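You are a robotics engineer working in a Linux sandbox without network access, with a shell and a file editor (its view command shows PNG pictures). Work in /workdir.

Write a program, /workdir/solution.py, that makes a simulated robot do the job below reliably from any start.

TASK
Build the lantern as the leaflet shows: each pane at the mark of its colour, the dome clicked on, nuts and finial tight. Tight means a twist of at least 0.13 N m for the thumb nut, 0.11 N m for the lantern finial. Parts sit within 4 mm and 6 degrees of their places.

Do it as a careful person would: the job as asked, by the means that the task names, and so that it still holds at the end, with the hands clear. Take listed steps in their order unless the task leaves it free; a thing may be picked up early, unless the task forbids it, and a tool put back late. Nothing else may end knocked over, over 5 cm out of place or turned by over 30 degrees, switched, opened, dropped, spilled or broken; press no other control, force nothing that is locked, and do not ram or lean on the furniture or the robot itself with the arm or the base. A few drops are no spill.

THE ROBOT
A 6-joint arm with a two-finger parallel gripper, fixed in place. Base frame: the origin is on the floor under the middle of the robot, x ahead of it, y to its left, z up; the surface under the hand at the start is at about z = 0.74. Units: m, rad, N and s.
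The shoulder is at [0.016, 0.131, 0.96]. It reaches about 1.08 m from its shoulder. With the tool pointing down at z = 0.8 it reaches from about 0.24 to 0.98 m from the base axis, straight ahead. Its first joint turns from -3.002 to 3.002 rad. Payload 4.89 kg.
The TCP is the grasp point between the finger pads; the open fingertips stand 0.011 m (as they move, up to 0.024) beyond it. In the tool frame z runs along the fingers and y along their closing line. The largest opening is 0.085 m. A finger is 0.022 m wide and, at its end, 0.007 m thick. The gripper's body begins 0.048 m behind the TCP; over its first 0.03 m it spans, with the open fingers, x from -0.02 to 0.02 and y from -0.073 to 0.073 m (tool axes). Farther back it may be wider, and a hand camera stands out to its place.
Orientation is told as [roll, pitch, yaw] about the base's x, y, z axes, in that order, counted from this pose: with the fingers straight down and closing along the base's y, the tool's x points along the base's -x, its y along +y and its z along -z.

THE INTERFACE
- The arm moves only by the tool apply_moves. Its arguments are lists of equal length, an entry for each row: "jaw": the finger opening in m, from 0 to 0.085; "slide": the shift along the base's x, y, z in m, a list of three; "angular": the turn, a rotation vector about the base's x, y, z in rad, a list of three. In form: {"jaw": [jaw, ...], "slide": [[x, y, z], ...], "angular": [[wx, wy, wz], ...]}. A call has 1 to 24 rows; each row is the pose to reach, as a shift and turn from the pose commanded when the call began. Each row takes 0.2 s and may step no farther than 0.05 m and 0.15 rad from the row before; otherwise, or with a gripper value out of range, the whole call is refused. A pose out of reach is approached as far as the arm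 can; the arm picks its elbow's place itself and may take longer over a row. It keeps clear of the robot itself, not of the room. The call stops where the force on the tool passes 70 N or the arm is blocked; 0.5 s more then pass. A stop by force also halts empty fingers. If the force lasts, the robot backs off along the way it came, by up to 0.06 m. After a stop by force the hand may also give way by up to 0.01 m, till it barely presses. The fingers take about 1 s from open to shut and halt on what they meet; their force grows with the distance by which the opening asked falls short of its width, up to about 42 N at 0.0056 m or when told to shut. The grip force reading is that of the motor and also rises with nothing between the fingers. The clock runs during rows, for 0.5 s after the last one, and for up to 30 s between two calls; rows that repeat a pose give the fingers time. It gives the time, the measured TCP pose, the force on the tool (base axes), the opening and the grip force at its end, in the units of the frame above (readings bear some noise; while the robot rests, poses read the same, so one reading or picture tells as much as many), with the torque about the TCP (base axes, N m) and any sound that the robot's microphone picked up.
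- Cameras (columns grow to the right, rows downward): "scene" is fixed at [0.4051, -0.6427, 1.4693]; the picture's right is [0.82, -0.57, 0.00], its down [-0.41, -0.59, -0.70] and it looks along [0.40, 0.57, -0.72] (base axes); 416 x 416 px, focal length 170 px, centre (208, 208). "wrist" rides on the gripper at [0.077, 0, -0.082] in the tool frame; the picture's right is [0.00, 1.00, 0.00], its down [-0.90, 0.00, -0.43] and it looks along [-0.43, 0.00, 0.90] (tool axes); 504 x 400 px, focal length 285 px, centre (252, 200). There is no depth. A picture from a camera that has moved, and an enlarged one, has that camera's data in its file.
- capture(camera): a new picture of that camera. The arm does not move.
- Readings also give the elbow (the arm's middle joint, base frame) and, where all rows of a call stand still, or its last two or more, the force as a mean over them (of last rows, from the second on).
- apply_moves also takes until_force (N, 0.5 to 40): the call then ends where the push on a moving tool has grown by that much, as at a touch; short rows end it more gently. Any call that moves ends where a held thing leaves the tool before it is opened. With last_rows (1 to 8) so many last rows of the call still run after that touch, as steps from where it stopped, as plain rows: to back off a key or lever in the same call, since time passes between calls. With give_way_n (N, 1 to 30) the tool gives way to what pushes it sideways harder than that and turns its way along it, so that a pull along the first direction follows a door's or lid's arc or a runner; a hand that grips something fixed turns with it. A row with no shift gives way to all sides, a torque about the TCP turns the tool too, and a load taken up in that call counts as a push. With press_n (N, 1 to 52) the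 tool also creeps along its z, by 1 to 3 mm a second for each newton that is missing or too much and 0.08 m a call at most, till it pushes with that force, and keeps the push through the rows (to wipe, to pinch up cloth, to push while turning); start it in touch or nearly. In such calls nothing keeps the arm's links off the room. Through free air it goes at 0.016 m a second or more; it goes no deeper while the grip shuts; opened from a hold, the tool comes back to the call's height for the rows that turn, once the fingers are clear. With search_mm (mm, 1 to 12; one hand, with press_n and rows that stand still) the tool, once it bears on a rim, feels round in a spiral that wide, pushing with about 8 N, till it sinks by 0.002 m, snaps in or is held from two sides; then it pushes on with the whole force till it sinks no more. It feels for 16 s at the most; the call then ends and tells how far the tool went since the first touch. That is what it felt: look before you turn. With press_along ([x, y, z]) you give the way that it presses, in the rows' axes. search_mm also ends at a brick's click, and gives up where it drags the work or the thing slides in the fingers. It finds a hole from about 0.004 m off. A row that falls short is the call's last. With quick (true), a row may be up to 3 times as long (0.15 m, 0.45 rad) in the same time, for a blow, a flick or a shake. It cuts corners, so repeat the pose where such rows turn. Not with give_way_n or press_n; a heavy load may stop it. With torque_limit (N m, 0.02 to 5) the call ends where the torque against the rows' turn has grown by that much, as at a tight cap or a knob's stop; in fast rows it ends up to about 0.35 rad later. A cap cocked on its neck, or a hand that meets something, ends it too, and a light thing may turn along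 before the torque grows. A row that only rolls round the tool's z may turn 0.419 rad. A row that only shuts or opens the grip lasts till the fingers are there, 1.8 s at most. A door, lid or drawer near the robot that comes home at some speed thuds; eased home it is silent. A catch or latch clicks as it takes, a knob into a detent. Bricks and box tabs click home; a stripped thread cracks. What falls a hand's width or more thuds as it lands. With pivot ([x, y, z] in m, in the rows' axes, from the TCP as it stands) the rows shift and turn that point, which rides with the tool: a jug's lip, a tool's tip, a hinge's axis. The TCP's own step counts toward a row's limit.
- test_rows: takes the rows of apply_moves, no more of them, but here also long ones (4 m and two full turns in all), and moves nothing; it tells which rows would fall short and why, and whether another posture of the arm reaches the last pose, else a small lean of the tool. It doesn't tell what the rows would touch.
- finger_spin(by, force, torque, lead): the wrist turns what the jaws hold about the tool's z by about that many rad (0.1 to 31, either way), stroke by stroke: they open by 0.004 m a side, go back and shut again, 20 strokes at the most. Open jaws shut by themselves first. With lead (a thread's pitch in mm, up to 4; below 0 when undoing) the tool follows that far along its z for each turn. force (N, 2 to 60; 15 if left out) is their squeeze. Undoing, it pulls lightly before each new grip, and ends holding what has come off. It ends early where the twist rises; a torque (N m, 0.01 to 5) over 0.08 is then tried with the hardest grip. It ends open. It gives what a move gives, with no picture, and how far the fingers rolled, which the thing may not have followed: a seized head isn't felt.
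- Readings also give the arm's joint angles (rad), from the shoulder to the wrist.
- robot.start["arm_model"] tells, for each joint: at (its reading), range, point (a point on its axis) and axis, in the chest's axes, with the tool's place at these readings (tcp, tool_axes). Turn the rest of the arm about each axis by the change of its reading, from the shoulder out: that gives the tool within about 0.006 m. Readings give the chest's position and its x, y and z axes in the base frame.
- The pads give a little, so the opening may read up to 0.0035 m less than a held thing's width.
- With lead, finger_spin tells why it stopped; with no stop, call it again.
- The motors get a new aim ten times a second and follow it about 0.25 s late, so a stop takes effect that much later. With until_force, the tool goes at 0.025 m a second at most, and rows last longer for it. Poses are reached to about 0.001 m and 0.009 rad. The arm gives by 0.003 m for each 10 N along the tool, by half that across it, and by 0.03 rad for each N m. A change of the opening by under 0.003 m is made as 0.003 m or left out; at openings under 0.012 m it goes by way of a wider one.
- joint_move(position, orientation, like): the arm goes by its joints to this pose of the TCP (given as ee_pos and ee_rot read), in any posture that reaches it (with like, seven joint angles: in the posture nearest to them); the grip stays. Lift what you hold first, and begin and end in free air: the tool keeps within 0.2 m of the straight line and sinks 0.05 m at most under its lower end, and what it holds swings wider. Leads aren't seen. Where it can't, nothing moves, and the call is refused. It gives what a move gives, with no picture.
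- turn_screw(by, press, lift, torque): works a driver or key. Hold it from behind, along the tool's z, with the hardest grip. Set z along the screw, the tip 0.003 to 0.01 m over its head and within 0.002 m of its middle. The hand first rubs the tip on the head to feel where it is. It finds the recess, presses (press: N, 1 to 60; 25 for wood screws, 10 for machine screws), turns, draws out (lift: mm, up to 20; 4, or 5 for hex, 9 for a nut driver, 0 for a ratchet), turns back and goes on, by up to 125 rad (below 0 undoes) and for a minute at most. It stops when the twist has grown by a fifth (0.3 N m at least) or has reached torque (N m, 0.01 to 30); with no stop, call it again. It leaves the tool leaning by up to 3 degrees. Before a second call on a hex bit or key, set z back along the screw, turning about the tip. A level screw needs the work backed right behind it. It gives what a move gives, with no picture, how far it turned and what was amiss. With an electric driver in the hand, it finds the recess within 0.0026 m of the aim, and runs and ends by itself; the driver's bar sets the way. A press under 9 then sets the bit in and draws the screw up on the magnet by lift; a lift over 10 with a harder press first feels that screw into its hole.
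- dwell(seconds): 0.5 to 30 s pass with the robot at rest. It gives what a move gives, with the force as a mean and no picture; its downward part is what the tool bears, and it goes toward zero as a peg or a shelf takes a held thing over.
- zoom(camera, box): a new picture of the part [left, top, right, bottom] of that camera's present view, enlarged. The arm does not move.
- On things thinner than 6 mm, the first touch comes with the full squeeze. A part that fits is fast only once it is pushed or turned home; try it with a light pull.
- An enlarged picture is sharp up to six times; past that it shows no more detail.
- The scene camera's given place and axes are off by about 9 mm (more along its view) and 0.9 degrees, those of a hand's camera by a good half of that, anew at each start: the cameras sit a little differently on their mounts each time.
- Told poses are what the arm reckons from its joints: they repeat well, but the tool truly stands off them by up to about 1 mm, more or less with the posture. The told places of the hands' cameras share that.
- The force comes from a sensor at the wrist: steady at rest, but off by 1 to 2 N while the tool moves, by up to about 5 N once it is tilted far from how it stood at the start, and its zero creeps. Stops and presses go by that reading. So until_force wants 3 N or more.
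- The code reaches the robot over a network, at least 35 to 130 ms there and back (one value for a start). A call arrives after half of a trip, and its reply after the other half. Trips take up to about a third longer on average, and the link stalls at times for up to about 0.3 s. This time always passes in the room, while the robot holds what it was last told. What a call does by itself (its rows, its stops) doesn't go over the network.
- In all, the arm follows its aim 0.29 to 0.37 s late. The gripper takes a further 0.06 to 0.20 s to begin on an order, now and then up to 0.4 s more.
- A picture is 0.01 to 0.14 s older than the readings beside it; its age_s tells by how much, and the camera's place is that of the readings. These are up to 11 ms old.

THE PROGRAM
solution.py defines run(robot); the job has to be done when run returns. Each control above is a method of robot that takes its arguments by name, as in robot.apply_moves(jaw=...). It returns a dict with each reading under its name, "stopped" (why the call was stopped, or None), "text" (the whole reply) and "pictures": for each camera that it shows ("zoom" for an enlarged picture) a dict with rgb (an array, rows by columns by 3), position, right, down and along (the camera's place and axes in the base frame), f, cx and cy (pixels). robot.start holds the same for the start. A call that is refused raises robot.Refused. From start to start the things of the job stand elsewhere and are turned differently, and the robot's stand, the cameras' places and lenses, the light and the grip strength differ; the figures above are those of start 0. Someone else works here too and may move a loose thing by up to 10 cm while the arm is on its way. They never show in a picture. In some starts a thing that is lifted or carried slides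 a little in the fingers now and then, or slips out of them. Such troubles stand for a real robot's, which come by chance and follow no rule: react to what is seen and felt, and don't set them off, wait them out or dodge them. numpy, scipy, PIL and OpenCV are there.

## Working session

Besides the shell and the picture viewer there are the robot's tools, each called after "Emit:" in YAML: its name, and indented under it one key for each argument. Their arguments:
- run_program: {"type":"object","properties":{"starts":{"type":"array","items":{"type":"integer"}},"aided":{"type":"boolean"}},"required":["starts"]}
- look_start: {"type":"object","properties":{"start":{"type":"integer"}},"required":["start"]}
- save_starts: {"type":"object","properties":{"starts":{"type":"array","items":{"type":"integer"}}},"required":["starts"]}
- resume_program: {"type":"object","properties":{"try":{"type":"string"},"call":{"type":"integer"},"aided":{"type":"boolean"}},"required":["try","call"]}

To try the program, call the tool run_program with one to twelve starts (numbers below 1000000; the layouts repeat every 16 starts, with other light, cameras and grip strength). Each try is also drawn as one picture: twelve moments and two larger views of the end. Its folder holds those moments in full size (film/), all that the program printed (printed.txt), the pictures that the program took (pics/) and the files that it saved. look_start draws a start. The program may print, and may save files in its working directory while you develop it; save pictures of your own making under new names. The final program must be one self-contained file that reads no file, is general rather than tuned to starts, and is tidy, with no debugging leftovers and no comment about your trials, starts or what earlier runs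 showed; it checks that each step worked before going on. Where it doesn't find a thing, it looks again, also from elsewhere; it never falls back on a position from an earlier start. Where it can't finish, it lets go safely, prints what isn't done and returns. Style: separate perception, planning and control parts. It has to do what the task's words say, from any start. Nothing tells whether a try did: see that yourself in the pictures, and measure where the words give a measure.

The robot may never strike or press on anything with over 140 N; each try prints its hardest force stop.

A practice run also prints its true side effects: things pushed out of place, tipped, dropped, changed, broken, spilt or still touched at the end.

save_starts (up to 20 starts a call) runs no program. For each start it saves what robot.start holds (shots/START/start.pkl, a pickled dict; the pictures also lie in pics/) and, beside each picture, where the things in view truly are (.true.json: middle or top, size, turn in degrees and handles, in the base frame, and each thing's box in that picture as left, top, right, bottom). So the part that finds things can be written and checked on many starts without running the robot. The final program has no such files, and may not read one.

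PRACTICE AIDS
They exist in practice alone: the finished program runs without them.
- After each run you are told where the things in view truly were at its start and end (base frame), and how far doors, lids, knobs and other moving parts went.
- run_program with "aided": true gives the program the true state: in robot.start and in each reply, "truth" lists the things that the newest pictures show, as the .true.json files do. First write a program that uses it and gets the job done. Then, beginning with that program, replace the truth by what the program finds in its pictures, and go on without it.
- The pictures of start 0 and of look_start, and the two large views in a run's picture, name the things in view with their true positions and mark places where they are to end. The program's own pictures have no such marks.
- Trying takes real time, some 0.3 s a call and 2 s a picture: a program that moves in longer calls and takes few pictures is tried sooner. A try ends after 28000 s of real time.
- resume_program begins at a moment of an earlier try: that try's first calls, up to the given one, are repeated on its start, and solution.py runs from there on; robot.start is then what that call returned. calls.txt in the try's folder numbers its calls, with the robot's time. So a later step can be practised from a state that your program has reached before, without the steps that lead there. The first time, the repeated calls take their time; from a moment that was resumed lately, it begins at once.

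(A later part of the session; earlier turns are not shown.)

```bash
cd /workdir && ls && wc -l src/* && cat build.sh && cat src/a_common.py src/a_models.py
```

```text
build.sh
dev
pics
runs
shots
solution.py
src
start0
  151 src/a_common.py
  208 src/a_models.py
  353 src/b_find.py
  403 src/b_view.py
   87 src/c_kin.py
  247 src/c_plan.py
  121 src/d_hand.py
  415 src/e_job.py
  133 src/f_steps.py
 2118 total
#!/bin/bash
# build.sh [final | extra.py]
cd /workdir; S=$(ls src/*.py | sort)
S="src/a_common.py src/a_models.py src/b_view.py src/b_find.py src/c_kin.py src/c_plan.py src/d_hand.py $(ls src/e_*.py src/f_*.py 2>/dev/null)"
if [ "$1" = final ]; then cat $S > solution.py; else cat $S dev/rec.py dev/trace.py $1 dev/tail.py > solution.py; fi
python3 -m pyflakes solution.py 2>/dev/null | grep -v imported; python3 -c "import ast;ast.parse(open('solution.py').read())"
"""Builds the lantern as its leaflet shows: candle holder, candle, eight panes,
crown, four nuts, dome, bead and finial.

Parts of this file: geometry and part models, perception, planning, control,
and the steps of the job. Poses are 4 x 4 matrices in the base frame; units are
m, rad and N.
"""
from dataclasses import dataclass, replace
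from functools import cached_property, partial

import cv2
import numpy as np
from scipy import ndimage
from scipy.optimize import linear_sum_assignment
from scipy.spatial import ConvexHull, cKDTree
from scipy.spatial.transform import Rotation

MM = 1e-3
DEG = np.pi / 180
UP = np.array([0.0, 0.0, 1.0])


class Trouble(Exception):
    """A step did not work."""


# ======================================================================
# Geometry
# ======================================================================

def unit(v):
    return v / np.maximum(np.linalg.norm(v, axis=-1, keepdims=True), 1e-12)


def wrap(angle, period=2 * np.pi):
    return (angle + period / 2) % period - period / 2


def level(angle):
    """The level unit vector of that bearing."""
    return np.array([np.cos(angle), np.sin(angle), 0.0])


def bearing(v):
    return np.arctan2(v[1], v[0])


def rotation(vector):
    return Rotation.from_rotvec(vector).as_matrix()


def rotation_vector(matrix):
    return Rotation.from_matrix(matrix).as_rotvec()


def rotation_between(a, b):
    """The shortest rotation vector that takes direction a to direction b."""
    axis = np.cross(a, b)
    return unit(axis) * np.arctan2(np.linalg.norm(axis), a @ b)


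def pose(position=(0, 0, 0), axes=None):
    result = np.eye(4)
    result[:3, 3] = position
    if axes is not None:
        result[:3, :3] = axes
    return result


def standing(position, yaw=0.0):
    return pose(position, rotation(UP * yaw))


def shifted(p, shift):
    return pose(p[:3, 3] + shift, p[:3, :3])


def drawn_back(tool, distance):
    return shifted(tool, -distance * tool[:3, 2])


def inverse(p):
    return pose(-p[:3, :3].T @ p[:3, 3], p[:3, :3].T)


def transform(p, points):
    return np.asarray(points) @ p[:3, :3].T + p[:3, 3]


def lean_of(p):
    """The angle between a pose's z axis and the vertical."""
    return np.arccos(np.clip(p[2, 2], -1, 1))


def blend(a, b, share):
    turn = rotation_vector(b[:3, :3] @ a[:3, :3].T)
    return pose(a[:3, 3] + share * (b[:3, 3] - a[:3, 3]), rotation(share * turn) @ a[:3, :3])


def apart(a, b):
    """How far two poses differ, with a turn counted at 0.15 m from its axis."""
    turn = rotation_vector(b[:3, :3] @ a[:3, :3].T)
    return max(np.linalg.norm(b[:3, 3] - a[:3, 3]), 0.15 * np.linalg.norm(turn))


def straight(a, b, step=0.02):
    """Poses on the straight way from a to b."""
    return [blend(a, b, share) for share in np.linspace(0, 1, 2 + int(apart(a, b) / step))]


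FINGERS_DOWN = np.diag([-1.0, 1.0, -1.0])


def tool_axes(yaw, lean=0.0):
    """Fingers down at this yaw, then leant about their closing line so that
    they point ahead (away from the camera's side) by that angle."""
    return rotation(UP * yaw) @ rotation([0, -lean, 0]) @ FINGERS_DOWN


def circle(radius, z=0.0, centre=(0.0, 0.0), count=48, phase=0.0):
    a = phase + np.arange(count) * 2 * np.pi / count
    return np.stack([centre[0] + radius * np.cos(a), centre[1] + radius * np.sin(a),
                     np.full(count, z)], axis=1)


def box(xs, ys, zs):
    return np.array([[x, y, z] for x in xs for y in ys for z in zs], float)


def planes_of(solid):
    """The faces of a convex solid, as rows of outward normal and offset."""
    return thinned(ConvexHull(solid).equations, 1e-4)


def is_hidden(points, eye, solids_planes):
    """For each point, whether its line to the eye runs through one of these convex solids."""
    hidden = np.zeros(len(points), bool)
    for planes in solids_planes:
        outside = points @ planes[:, :3].T + planes[:, 3] + 0.15 * MM
        rate = (eye - points) @ planes[:, :3].T
        crossing = -outside / np.where(abs(rate) < 1e-9, 1e-9, rate)
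        enters = np.where(rate < -1e-9, crossing, 0).max(axis=1)
        leaves = np.where(rate > -1e-9, crossing, 1).min(axis=1)
        hidden |= enters < leaves
    return hidden


def thinned(points, spacing):
    return points[np.unique(np.round(points / spacing).astype(int), axis=0, return_index=True)[1]]


# ======================================================================
# Models of the parts and of the hand
# ======================================================================

@dataclass(eq=False)
class Shape:
    """A part as a union of convex solids, with its origin in the middle of its foot."""
    name: str
    finish: str
    solids: list
    creases: tuple = ()     # lines along which its surface folds
    windows: tuple = ()     # pairs of rims between which the background shows
    is_round: bool = True
    grip: tuple = None      # width, height of the pads' hold, and how far the tips go past it

    @cached_property
    def vertices(self):
        return np.vstack(self.solids)

    @cached_property
    def height(self):
        return self.vertices[:, 2].max()

    @cached_property
    def radius(self):
        return np.linalg.norm(self.vertices[:, :2], axis=1).max()

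    @cached_property
    def planes(self):
        return [planes_of(solid) for solid in self.solids]

    @cached_property
    def surface(self):
        """Points all over the part, some 4 mm apart."""
        points = []
        for solid in self.solids:
            for a, b, c in solid[ConvexHull(solid).simplices]:
                count = 2 + int(max(np.linalg.norm(b - a), np.linalg.norm(c - a)) / (3 * MM))
                u, v = np.mgrid[0:1:count * 1j, 0:1:count * 1j].reshape(2, -1, 1)
                points.append((a + u * (b - a) + v * (c - a))[(u + v <= 1.001)[:, 0]])
        return thinned(np.vstack(points), 4 * MM)


def turned(*pieces):
    """Solids of revolution, each from its (radius, height) pairs in mm."""
    return [np.vstack([circle(r * MM, z * MM) for r, z in piece]) for piece in pieces]


def rims(*circles, centre=(0, 0)):
    """Closed level circles from their (radius, height) in mm."""
    return [circle(r * MM, z * MM, centre, 96)[np.r_[0:96, 0]] for r, z in circles]


def slab(length_x, length_y, foot, top):
    return box((-length_x / 2, length_x / 2), (-length_y / 2, length_y / 2), (foot, top)) * MM


def disc(radius, foot, top, centre=(0, 0), count=48, phase=0.0):
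    return np.vstack([circle(radius * MM, z * MM, centre, count, phase) for z in (foot, top)])


# The cage: side k faces k * 45 degrees; a post stands between each two sides,
# and every other post has a stud.
SIDE_COLOURS = ("red", "green", "yellow", "blue") * 2
FLOOR_HEIGHT = 20 * MM
POST_HEIGHT = 122 * MM
STUD_HEIGHT = 135 * MM
SLOT_RADIUS = 74.2 * MM
MARKS = ((63.8 * MM, 5.7 * MM, 16 * MM), (83.8 * MM, 3.2 * MM, 18 * MM))  # radius, half sizes
POSTS = [81.5 * MM * level((22.5 + 45 * k) * DEG) for k in range(8)]
STUDS = POSTS[::2]
THREAD_PITCH_MM = 0.8

RACK_POCKETS = np.array([-108, -36, 36, 108]) * MM
RACK_FLOOR, RACK_HEIGHT = 8 * MM, 30 * MM
CROWN_PLATE, COLLAR_RADIUS = 4 * MM, 47.5 * MM
NECK_TOP = 96 * MM
SOCKET_DEPTH = 9 * MM
CUP_FLOOR = 50 * MM

CAGE = Shape("cage", "brass", [disc(95.8, 0, 20, count=8, phase=22.5 * DEG)]
             + [disc(10, 20, 122, post, 12) for post in POSTS], is_round=False)
STUD = Shape("stud", "steel", turned([(2.5, 0), (2.5, 31.8), (1.55, 33)]), rims((1.55, 33)))
# The sides of the crown's plate mirror the table, so its top face alone is modelled.
CROWN = Shape("crown", "brass", [disc(78, 3.7, 4, count=96), disc(49, 4, 20, count=96)]
              + [disc(9 if k % 2 else 12, 3.7, 4, post, 32) for k, post in enumerate(POSTS)],
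              rims((49, 20), (46, 20)) + [rims((3.4, 4), centre=stud)[0] for stud in STUDS],
              windows=[np.split(disc(46, 0, 20, count=96), 2)], is_round=False)
RACK = Shape("rack", "wood", [slab(56, 288, 0, 8), slab(19, 288, 8, 30)], is_round=False)
RACK_LOAD = slab(12, 290, 30, 112)      # the room that a rack's panes may take
PANE = Shape("pane", "glass", [slab(4, 52, 0, 100)],
             [box((-2, 2), [y], [100]) * MM for y in (-26, -23.5, 23.5, 26)],
             is_round=False, grip=(4, 90, 12))
FLAT_PANE = Shape("pane", "glass", [slab(100, 52, 3.7, 4)], is_round=False)
PANE_LYING_FLAT = pose([-50 * MM, 0, 2 * MM], rotation([0, 90 * DEG, 0]))
HOLDER = Shape("candle holder", "brass", turned(
    [(16.5, 0), (16.5, 11.5), (6, 18)], [(6, 18), (6, 40)], [(6, 40), (16, 46), (16, 68)]),
    rims((16.5, 11.5), (16, 68), (12.3, 68)), grip=(32, 59, 8))
CANDLE = Shape("candle", "wax", turned([(10.25, 0), (10.25, 54), (3, 58)]),
               rims((10.25, 54)), grip=(20.5, 44, 10))
NUT = Shape("thumb nut", "brass", turned([(10, 0), (10, 13), (9.2, 17), (4, 23)]),
            rims((10, 13), (4, 23)), grip=(20, 9, 6))
BEAD = Shape("bead", "green", turned([(9, 0), (14, 7), (14, 17), (9, 24)]),
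             rims((9, 24), (4.4, 24)), grip=(28, 12, 7))
FINIAL = Shape("finial", "brass", turned([(10, 0), (12, 3), (12, 13), (7, 21)], [(7, 21), (1, 36)]),
               rims((12, 13)), grip=(24, 9, 6))
DOME = Shape("dome", "brass", turned(
    [(54.5, 0), (54.5, 12)],
    [(53, 12), (56, 19), (58.7, 30), (56.8, 37), (50.6, 48), (36, 60), (19, 68)],
    [(19, 68), (11, 76)], [(11, 76), (11, 96)], [(2.5, 96), (2.5, 127.6), (1.55, 128.8)]),
    rims((11, 96)), grip=(22, 87, 8))


SMALL_PARTS = (HOLDER, CANDLE, NUT, BEAD, FINIAL)
KIT = [CROWN, DOME, RACK, RACK, HOLDER, CANDLE, BEAD, FINIAL] + [NUT] * 4
NOMINAL_TABLE_HEIGHT = 0.74


@dataclass(eq=False)
class Thing:
    """One part and where it is."""
    shape: Shape
    pose: np.ndarray
    colour: str = None
    seat: "Thing" = None    # what carries it: a rack or the cage

    @property
    def position(self):
        return self.pose[:3, 3]

    @property
    def middle(self):
        return transform(self.pose, self.shape.height / 2 * UP)

    @property
    def vertices(self):
        return transform(self.pose, self.shape.vertices)

    @property
    def yaw(self):
        return bearing(self.pose[:3, 0])

    @property
    def upright(self):
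        return lean_of(self.pose) < 20 * DEG

    @property
    def solids(self):
        return [transform(self.pose, solid) for solid in self.shape.solids]

    @property
    def root(self):
        """The thing on the table that carries this one, or this one itself."""
        return self.seat.root if self.seat else self

    def __str__(self):
        return f"{self.colour} {self.shape.name}" if self.colour else self.shape.name


def surround(thing, margin):
    """Points round a thing, that far from it."""
    return np.vstack([thing.vertices + shift for shift in circle(margin, count=4)])


def pocket_pose(rack, index):
    return rack.pose @ pose([0, RACK_POCKETS[index], RACK_FLOOR])


def slot_pose(cage, side):
    angle = side * 45 * DEG
    return cage.pose @ standing(SLOT_RADIUS * level(angle) + FLOOR_HEIGHT * UP, angle)


def stud_poses(cage):
    return [cage.pose @ pose(stud + (STUD_HEIGHT - STUD.height) * UP) for stud in STUDS]


def lying(shape, point, direction):
    """The pose of a round part on its side, with its foot's middle above the point."""
    along = level(direction)
    axes = np.stack([-UP, np.cross(UP, along), along], axis=1)
    return pose(np.asarray(point) + shape.radius * UP, axes)


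# The hand camera's nominal place in the tool frame; its axes are right, down, along.
CAMERA_MOUNT = pose([0.077, 0.0, -0.0808],
                    rotation([0, -25.49 * DEG, 0]) @ rotation(UP * 90 * DEG))
PAD_HALF_WIDTH = 11 * MM


def fingertip_depth(opening):
    """How far the fingertips stand beyond the TCP; they swing on links."""
    link = 57 * MM
    return 24 * MM - link + np.sqrt(link ** 2 - (opening / 2 - 6 * MM) ** 2)


def finger_solids(opening):
    """Pads, their backs and their links, in the tool frame."""
    y, tip = opening / 2 / MM, fingertip_depth(opening) / MM
    one_side = [
        box((-11, 11), (y, y + 7), (tip - 38, tip)),
        box((-8, 8), (y + 7, y + 14), (tip - 38, tip - 9)),
        np.vstack([box((-14, 14), (y, y + 20), [tip - 34]),
                   box((-20, 20), (0.3 * y, 62 + 0.26 * y), [-50]),
                   box((-14, 14), [56 + 0.4 * y], [-33 - 0.25 * y])])]
    return [solid * [MM, side * MM, MM] for solid in one_side for side in (-1, 1)]
```

```bash
cd /workdir && cat src/b_view.py
```

```text
# ======================================================================
# Perception
# ======================================================================

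def ramp(x, zero, one):
    return np.clip((x - zero) / (one - zero), 0, 1).astype(np.float32)


def sample(image, pixels):
    """Interpolated values of an image at an array of (column, row) places."""
    flat = np.clip(pixels.reshape(-1, 2) - 0.5, -9, 9999).astype(np.float32)
    count = len(flat)
    flat = np.vstack([flat, np.zeros((1000 - count % 1000, 2), np.float32)]).reshape(-1, 1000, 2)
    values = cv2.remap(image, flat, None, cv2.INTER_LINEAR, borderMode=cv2.BORDER_REPLICATE)
    return values.reshape((-1,) + image.shape[2:])[:count].reshape(pixels.shape[:-1] + image.shape[2:])


class Camera:
    """What is learnt about a camera: how it truly sits, and how blue it shows the table."""

    def __init__(self):
        self.correction = np.eye(4)
        self.table_blueness = 0.17

    def learn_table_colour(self, views):
        values = np.concatenate([view.blueness[view.channels[2] > 40] for view in views])
        self.table_blueness = np.median(values[values > 0.08])


class View:
    """One picture, with its geometry and its colour maps."""

    def __init__(self, picture, camera, opening=None):
        self.rgb = np.asarray(picture["rgb"], np.float32)
        self.f, self.centre = picture["f"], np.array([picture["cx"], picture["cy"]])
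        u, _, vt = np.linalg.svd(np.stack([picture[k] for k in ("right", "down", "along")], axis=1))
        self.told = pose(picture["position"], u @ vt)
        self.size = np.array(self.rgb.shape[1::-1])
        self.camera, self.opening = camera, opening
        self.load = []      # the solids of a held part

    @property
    def pose(self):
        return self.told @ self.camera.correction

    @property
    def tool(self):
        return self.told @ inverse(CAMERA_MOUNT)

    def project(self, points, camera_pose=None):
        q = transform(inverse(self.pose if camera_pose is None else camera_pose), points)
        return self.centre + self.f * q[..., :2] / np.maximum(q[..., 2:], 5 * MM)

    def on_plane(self, pixels, z):
        rays = np.c_[(pixels - self.centre) / self.f, np.ones(len(pixels))] @ self.pose[:3, :3].T
        eye = self.pose[:3, 3]
        return eye + rays * ((z - eye[2]) / np.minimum(rays[:, 2:], -0.05))

    def scale(self, point):
        """Pixels per metre at that point."""
        return self.f / max(transform(inverse(self.pose), point)[2], 0.02)

    def cover(self, solids, margin=0):
        """The mask of the pixels that these solids hide."""
        mask = np.zeros(self.rgb.shape[:2], np.uint8)
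        for solid in solids:
            corners = np.clip(self.project(solid) - 0.5, -4000, 4000).round().astype(np.int32)
            cv2.fillConvexPoly(mask, cv2.convexHull(corners), 1)
        if margin:
            mask = cv2.distanceTransform(1 - mask, cv2.DIST_L2, 3) <= margin
        return mask.astype(np.float32)

    def clear(self, solids=(), finger_margin=2 * MM, load=True):
        """The mask of the pixels hidden neither by the fingers and their load nor by these solids."""
        mask = 1 - self.cover(list(solids) + (self.load if load else []), 2)
        if self.opening is not None:
            fingers = [transform(self.tool, s) for s in finger_solids(self.opening)]
            mask *= 1 - self.cover(fingers, finger_margin * self.scale(self.tool[:3, 3]))
        mask[:3] = mask[-3:] = mask[:, :3] = mask[:, -3:] = 0
        return mask

    @cached_property
    def smooth(self):
        return cv2.GaussianBlur(self.rgb, (0, 0), 0.8)

    @cached_property
    def channels(self):
        return cv2.split(self.smooth)

    @cached_property
    def blueness(self):
        r, g, b = self.channels
        rest = np.maximum(r, g)
        return (b - rest) / (b + rest + 16)

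    @cached_property
    def maps(self):
        """How much each pixel looks like the table, like a part and like each colour."""
        r, g, b = self.channels
        usual = self.camera.table_blueness
        warmth = (r - b) / (r + b + 16)
        hue = (g - b) / np.maximum(r - b, 1)    # 0 for red, 1 for yellow
        bluish = ramp(self.blueness, 0.25 * usual, 0.6 * usual)
        blue = ramp(self.blueness, 1.7 * usual, 2.1 * usual)
        green = ramp((g - r) / (g + r + 16), 0.05, 0.2) * ramp(self.blueness, 0.04, -0.02)
        warm = ramp(warmth, 0.0, 0.15)
        table = bluish * (1 - blue)
        return {
            "table": table, "part": 1 - table, "bluish": bluish, "blue": blue, "green": green,
            "red": ramp(warmth, 0.15, 0.3) * ramp(hue, 0.4, 0.25),
            "yellow": ramp(warmth, 0.25, 0.45) * ramp(hue, 0.55, 0.7) * (1 - green),
            "brass": warm * ramp(hue, 0.3, 0.45) * (1 - green),
            "wood": warm * (1 - green),
            "wax": (1 - bluish) * (1 - warm) * (1 - green) * ramp(g, 35, 60)}


@dataclass
class Edges:
    """Points on a model's edges as one view should show them."""
    view: View
    points: np.ndarray      # in the base frame
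    normals: np.ndarray     # outward, in the picture
    sides: tuple = None     # what is expected inside and outside the edge, if that is known
    mirrors: bool = False   # whether the inside may mirror the outside

    def where(self, keep):
        return replace(self, points=self.points[keep], normals=self.normals[keep])

    def within(self, mask):
        return self.where(sample(mask, self.view.project(self.points)) > 0.9)

    def evidence(self, shifts, gap):
        """For each shift of the model, how many points have the expected two sides."""
        pixels = self.view.project(self.points + shifts[:, None])
        step = gap * self.normals
        if self.sides is None:
            left, here, right = (sample(self.view.smooth, pixels + k * step) for k in (-1, 0, 1))
            return ramp((abs(left - here) + abs(right - here)).max(axis=2), 4, 20).sum(axis=1)
        inner, outer = (self.view.maps[side] for side in self.sides)
        return (sample(inner, pixels - step) * sample(outer, pixels + step)).sum(axis=1)

    def measure(self, reach):
        """The best edge along each normal: its pixel, and whether there is one."""
        expected = self.view.project(self.points)
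        steps = np.arange(-np.ceil(reach) - 5, np.ceil(reach) + 5.1, 0.5)
        line = expected[:, None] + steps[:, None] * self.normals[:, None]
        along = self.normals[:, None, ::-1] * [1, -1]
        colours = sum(sample(self.view.rgb, line + k * along) for k in (-1, 0, 1)) / 3
        slope = 2 * np.linalg.norm(ndimage.gaussian_filter1d(colours, 2, axis=1, order=1), axis=2)
        support = 1.0
        if self.sides:
            inner, outer = (ndimage.uniform_filter1d(sample(self.view.maps[side], line), 5, axis=1)
                            for side in self.sides)
            support = np.maximum(inner[:, 4:-16], 0.4 * self.mirrors) * outer[:, 16:-4]
        before, here, after = slope[:, 9:-11], slope[:, 10:-10], slope[:, 11:-9]
        offsets = steps[10:-10]
        is_edge = (here >= before) & (here > after) & (here > 2.5) & (support > 0.3)
        score = is_edge * support * np.sqrt(here) / (1 + (offsets / (reach + 1)) ** 2)
        best = (np.arange(len(score)), score.argmax(axis=1))
        bend = np.minimum(before[best] - 2 * here[best] + after[best], -1e-6)
        offset = offsets[best[1]] + np.clip(0.25 * (before[best] - after[best]) / bend, -0.5, 0.5)
        return expected + offset[:, None] * self.normals, is_edge[best]


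class Contour:
    """The outline of a convex solid in a view."""

    def __init__(self, view, solid):
        pixels = view.project(solid)
        order = cv2.convexHull(pixels.astype(np.float32), returnPoints=False)[:, 0]
        self.corners, self.pixels = solid[order], pixels[order]
        sides = np.roll(self.pixels, -1, axis=0) - self.pixels
        self.lengths = np.linalg.norm(sides, axis=1) + 1e-9
        self.normals = unit(sides[:, ::-1] * [1, -1])

    def contains(self, pixels):
        return (pixels @ self.normals.T < (self.pixels * self.normals).sum(axis=1)).all(axis=1)

    def samples(self, spacing):
        ends = np.cumsum(self.lengths)
        at = np.arange(spacing / 2, ends[-1], spacing)
        side = np.searchsorted(ends, at)
        left = ((ends[side] - at) / self.lengths[side])[:, None]
        following = np.roll(self.corners, -1, axis=0)
        return left * self.corners[side] + (1 - left) * following[side], self.normals[side]


CLOSE_SCALE = 1.3 / MM     # from this scale on, a picture shows creases and reflections


def edge_spacing(view, shape, at):
    return np.clip(view.scale(at[:3, 3]) * max(shape.radius, shape.height / 2) / 30, 2.0, 4.0)


def outline_edges(view, shape, at, sides=("part", "table")):
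    """The silhouette of a shape."""
    spacing = edge_spacing(view, shape, at)
    contours = [Contour(view, transform(at, solid)) for solid in shape.solids]
    points, normals = [], []
    for contour in contours:
        p, n = contour.samples(spacing)
        outside = view.project(p) + 0.3 * n
        keep = ~np.any([other.contains(outside) for other in contours], axis=0)
        points.append(p[keep])
        normals.append(n[keep])
    for rims in shape.windows:
        pair = [Contour(view, transform(at, rim)) for rim in rims]
        for contour, other in (pair, pair[::-1]):
            p, n = contour.samples(spacing)
            keep = other.contains(view.project(p))
            points.append(p[keep])
            normals.append(-n[keep])
    return Edges(view, np.vstack(points), np.vstack(normals), sides,
                 shape.finish == "brass" and view.scale(at[:3, 3]) > CLOSE_SCALE)


def crease_edges(view, shape, at):
    """The creases of a shape that it turns to the camera."""
    spacing = edge_spacing(view, shape, at)
    points, normals = [np.zeros((0, 3))], [np.zeros((0, 2))]
    for line in shape.creases:
        steps = np.diff(view.project(transform(at, line)), axis=0)
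        marks = np.r_[0, np.cumsum(np.linalg.norm(steps, axis=1) + 1e-9)]
        count = max(6, int(marks[-1] / spacing))
        places = (np.arange(count) + 0.5) / count * marks[-1]
        points.append(np.stack([np.interp(places, marks, line[:, k]) for k in range(3)], axis=1))
        normals.append(unit(steps[np.searchsorted(marks, places) - 1, ::-1] * [1, -1]))
    points = np.vstack(points)
    hidden = is_hidden(points, (inverse(at) @ view.pose)[:3, 3], shape.planes)
    return Edges(view, transform(at, points), np.vstack(normals)).where(~hidden)


def visible_edges(view, shape, at, blockers):
    """The silhouette and creases of a shape before any background. blockers holds the
    planes of the solids that may hide it."""
    frame = np.pad(np.ones(view.size[::-1] - 6, np.float32), 3)
    both = [outline_edges(view, shape, at, None).within(frame), crease_edges(view, shape, at).within(frame)]
    return [edges.where(~is_hidden(edges.points, view.pose[:3, 3], blockers)) for edges in both]


def mark_edges(view, at, clear):
    """The borders of the cage's marks; the yellow ones differ too little from brass."""
    result = []
    for colour, looks in (("red", "red"), ("green", "green"), ("blue", "bluish")):
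        points, normals = [], []
        for side in np.flatnonzero(np.array(SIDE_COLOURS) == colour):
            for radius, half_x, half_y in MARKS:
                mark = box((radius - half_x, radius + half_x), (-half_y, half_y), [FLOOR_HEIGHT])
                mark = transform(at @ standing((0, 0, 0), side * 45 * DEG), mark)
                p, n = Contour(view, mark).samples(2.5 * MM * view.scale(mark[0]))
                points.append(p)
                normals.append(n)
        result.append(Edges(view, np.vstack(points), np.vstack(normals), (looks, "brass")).within(clear))
    return result


def motion(twist):
    return pose(twist[3:], rotation(twist[:3]))


def solve(residuals, x, spread, tolerance, weight):
    """Robust Gauss-Newton steps. spread is how far each unknown is expected to be from
    zero; an unknown with no spread stays fixed."""
    x, free = x.copy(), np.flatnonzero(spread)
    for _ in range(4):
        r = residuals(x)
        slopes = np.stack([(residuals(x + 1e-6 * np.eye(len(x))[k]) - r) / 1e-6 for k in free], 1)
        w = weight / (1 + (r / tolerance) ** 2) ** 2
        prior = 1 / spread[free] ** 2
        x[free] -= np.linalg.solve(slopes.T @ (w[:, None] * slopes) + np.diag(prior),
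                                   slopes.T @ (w * r) + prior * x[free])
    return x


@dataclass
class Fit:
    pose: np.ndarray
    share: float    # of the model's visible edge points, those that the pictures bear out
    count: int      # and their number


def fit_edges(edges_at, start, spread, reach, frame=None):
    """Moves a model till its edges lie on those of the pictures.

    edges_at(pose) gives the model's Edges. spread holds the expected turns and shifts
    in frame (by default the base's axes at the model's origin). reach is how far the
    edges may be off at first."""
    frame = pose(start[:3, 3]) if frame is None else frame
    twist, current, share, count = np.zeros(6), start, 0.0, 0
    for distance in np.geomspace(reach, 0.7 * MM, 4):
        matches, total = [], 0
        for edges in edges_at(current):
            total += len(edges.points)
            if len(edges.points):
                scale = edges.view.scale(current[:3, 3])
                pixels, found = edges.measure(max(2.0, distance * scale))
                matches.append((edges.view, transform(inverse(current), edges.points[found]),
                                pixels[found], edges.normals[found] / max(1.0, 0.4 * MM * scale),
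                                min(distance * scale, distance / (0.4 * MM))))
        found = sum(len(match[1]) for match in matches)
        if found < 8:
            return Fit(start, 0.0, 0)

        def moved(x):
            return frame @ motion(x) @ inverse(frame) @ start

        def residuals(x):
            at = moved(x)
            return np.concatenate([((view.project(transform(at, points)) - pixels) * n).sum(axis=1)
                                   for view, points, pixels, n, _ in matches])

        tolerance = max(1.2, 0.7 * max(match[4] for match in matches))
        twist = solve(residuals, twist, np.array(spread, float), tolerance, min(1.0, 80 / found))
        current, count = moved(twist), int((abs(residuals(twist)) < 1.2).sum())
        share = count / total
    return Fit(current, share, count)


def best_shift(edges, centre, shifts, step):
    """Of these shifts, about step apart, the one that the pictures bear out best, and
    the share of the edge points that do."""
    edges = [e for e in edges if len(e.points)]
    if not edges:
        return np.zeros(3), 0.0
    votes = sum(e.evidence(shifts, max(1.5, 0.8 * step * e.view.scale(centre))) for e in edges)
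    share = votes / sum(len(e.points) for e in edges)
    lengths = np.linalg.norm(shifts, axis=1)
    best = np.argmax(share - 0.02 * lengths / max(lengths.max(), step))
    return shifts[best], share[best]


def fit_level(edges_at, guesses, radius, turns, finest=1.5 * MM):
    """Fits a model at a known height, within radius of one of the guesses."""
    step = max(radius / 6, finest)
    grid = np.arange(-round(radius / step), round(radius / step) + 1) * step
    tried = [(best_shift(edges_at(at), at[:3, 3], box(grid, grid, [0]), step), at) for at in guesses]
    (shift, _), at = max(tried, key=lambda entry: entry[0][1])
    return fit_edges(edges_at, shifted(at, shift), (0, 0, 10 * DEG * turns, 0.02, 0.02, 0), 1.5 * step + MM)


def fit_on_table(views, shape, guesses, radius, hidden_by=()):
    """Fits the best of these poses of a shape that rests on the table."""
    masks = [view.clear(hidden_by) for view in views]

    def edges_at(at):
        edges = [outline_edges(view, shape, at).within(clear) for view, clear in zip(views, masks)]
        return edges + [crease_edges(view, shape, at).within(clear) for view, clear in zip(views, masks)
                        if view.scale(at[:3, 3]) > CLOSE_SCALE]

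    return fit_level(edges_at, guesses, radius, not shape.is_round or lean_of(guesses[0]) > 20 * DEG)


def fit_raised(view, shape, guess, radius, hidden_by=()):
    """Fits a shape that stands on the lantern."""
    blockers = [planes_of(solid) for solid in hidden_by]
    clear = view.clear()
    return fit_level(lambda at: [edges.within(clear) for edges in visible_edges(view, shape, at, blockers)],
                     [guess], radius, not shape.is_round, 0.5 * MM)


def fit_cage(views, guesses, radius, hidden_by=(), carried=()):
    """Fits the best of these poses of the cage by its marks. hidden_by holds solids
    that stay where they are, carried those that go with the cage, in its frame."""
    def edges_at(at):
        own = [transform(at, solid) for solid in CAGE.solids[1:] + list(carried)]
        return [e for view in views for e in mark_edges(view, at, view.clear(own + list(hidden_by)))]

    return fit_level(edges_at, guesses, radius, True)


def calibrate(camera, views, cage_pose):
    """Finds how the hand camera truly sits from views of the cage from many sides.
    Returns the cage's refined pose."""
    matches = []
    for view in views:
        fit = fit_cage([view], [cage_pose @ standing((0, 0, 0), a * DEG) for a in (-3, 0, 3)], 0.02)
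        clear = view.clear([transform(fit.pose, s) for s in CAGE.solids[1:]], 8 * MM)
        fit = fit_edges(lambda at: mark_edges(view, at, clear), fit.pose, [0.05] * 3 + [0.02] * 3, 2 * MM)
        parts = [(e.points, e.normals) + e.measure(2.5) for e in mark_edges(view, fit.pose, clear)
                 if len(e.points)]
        if fit.count >= 60:
            points, normals, pixels, found = (np.concatenate(p) for p in zip(*parts))
            matches.append((view, transform(inverse(fit.pose), points[found]), pixels[found], normals[found]))
    if len(matches) < len(views) - 1:
        raise Trouble("the cage's marks do not show")

    def cage_at(x):
        return pose(x[6:9]) @ cage_pose @ standing((0, 0, 0), x[9])

    def errors(x):
        return [((view.project(transform(cage_at(x), points), view.told @ motion(x[:6])) - pixels)
                 * normals).sum(axis=1) for view, points, pixels, normals in matches]

    x, spread = np.zeros(10), np.array([0.01] * 3 + [4 * MM] * 3 + [0.02, 0.02, 0, 0.1])
    for tolerance in (50, 10, 3):
        x = solve(lambda y: np.concatenate(errors(y)), x, spread, tolerance, 0.2)
    if max(np.percentile(abs(e), 70) / view.scale(cage_pose[:3, 3])
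           for e, (view, *_) in zip(errors(x), matches)) > 0.8 * MM:
        raise Trouble("the views of the cage disagree")
    camera.correction = motion(x[:6])
    return cage_at(x)
```

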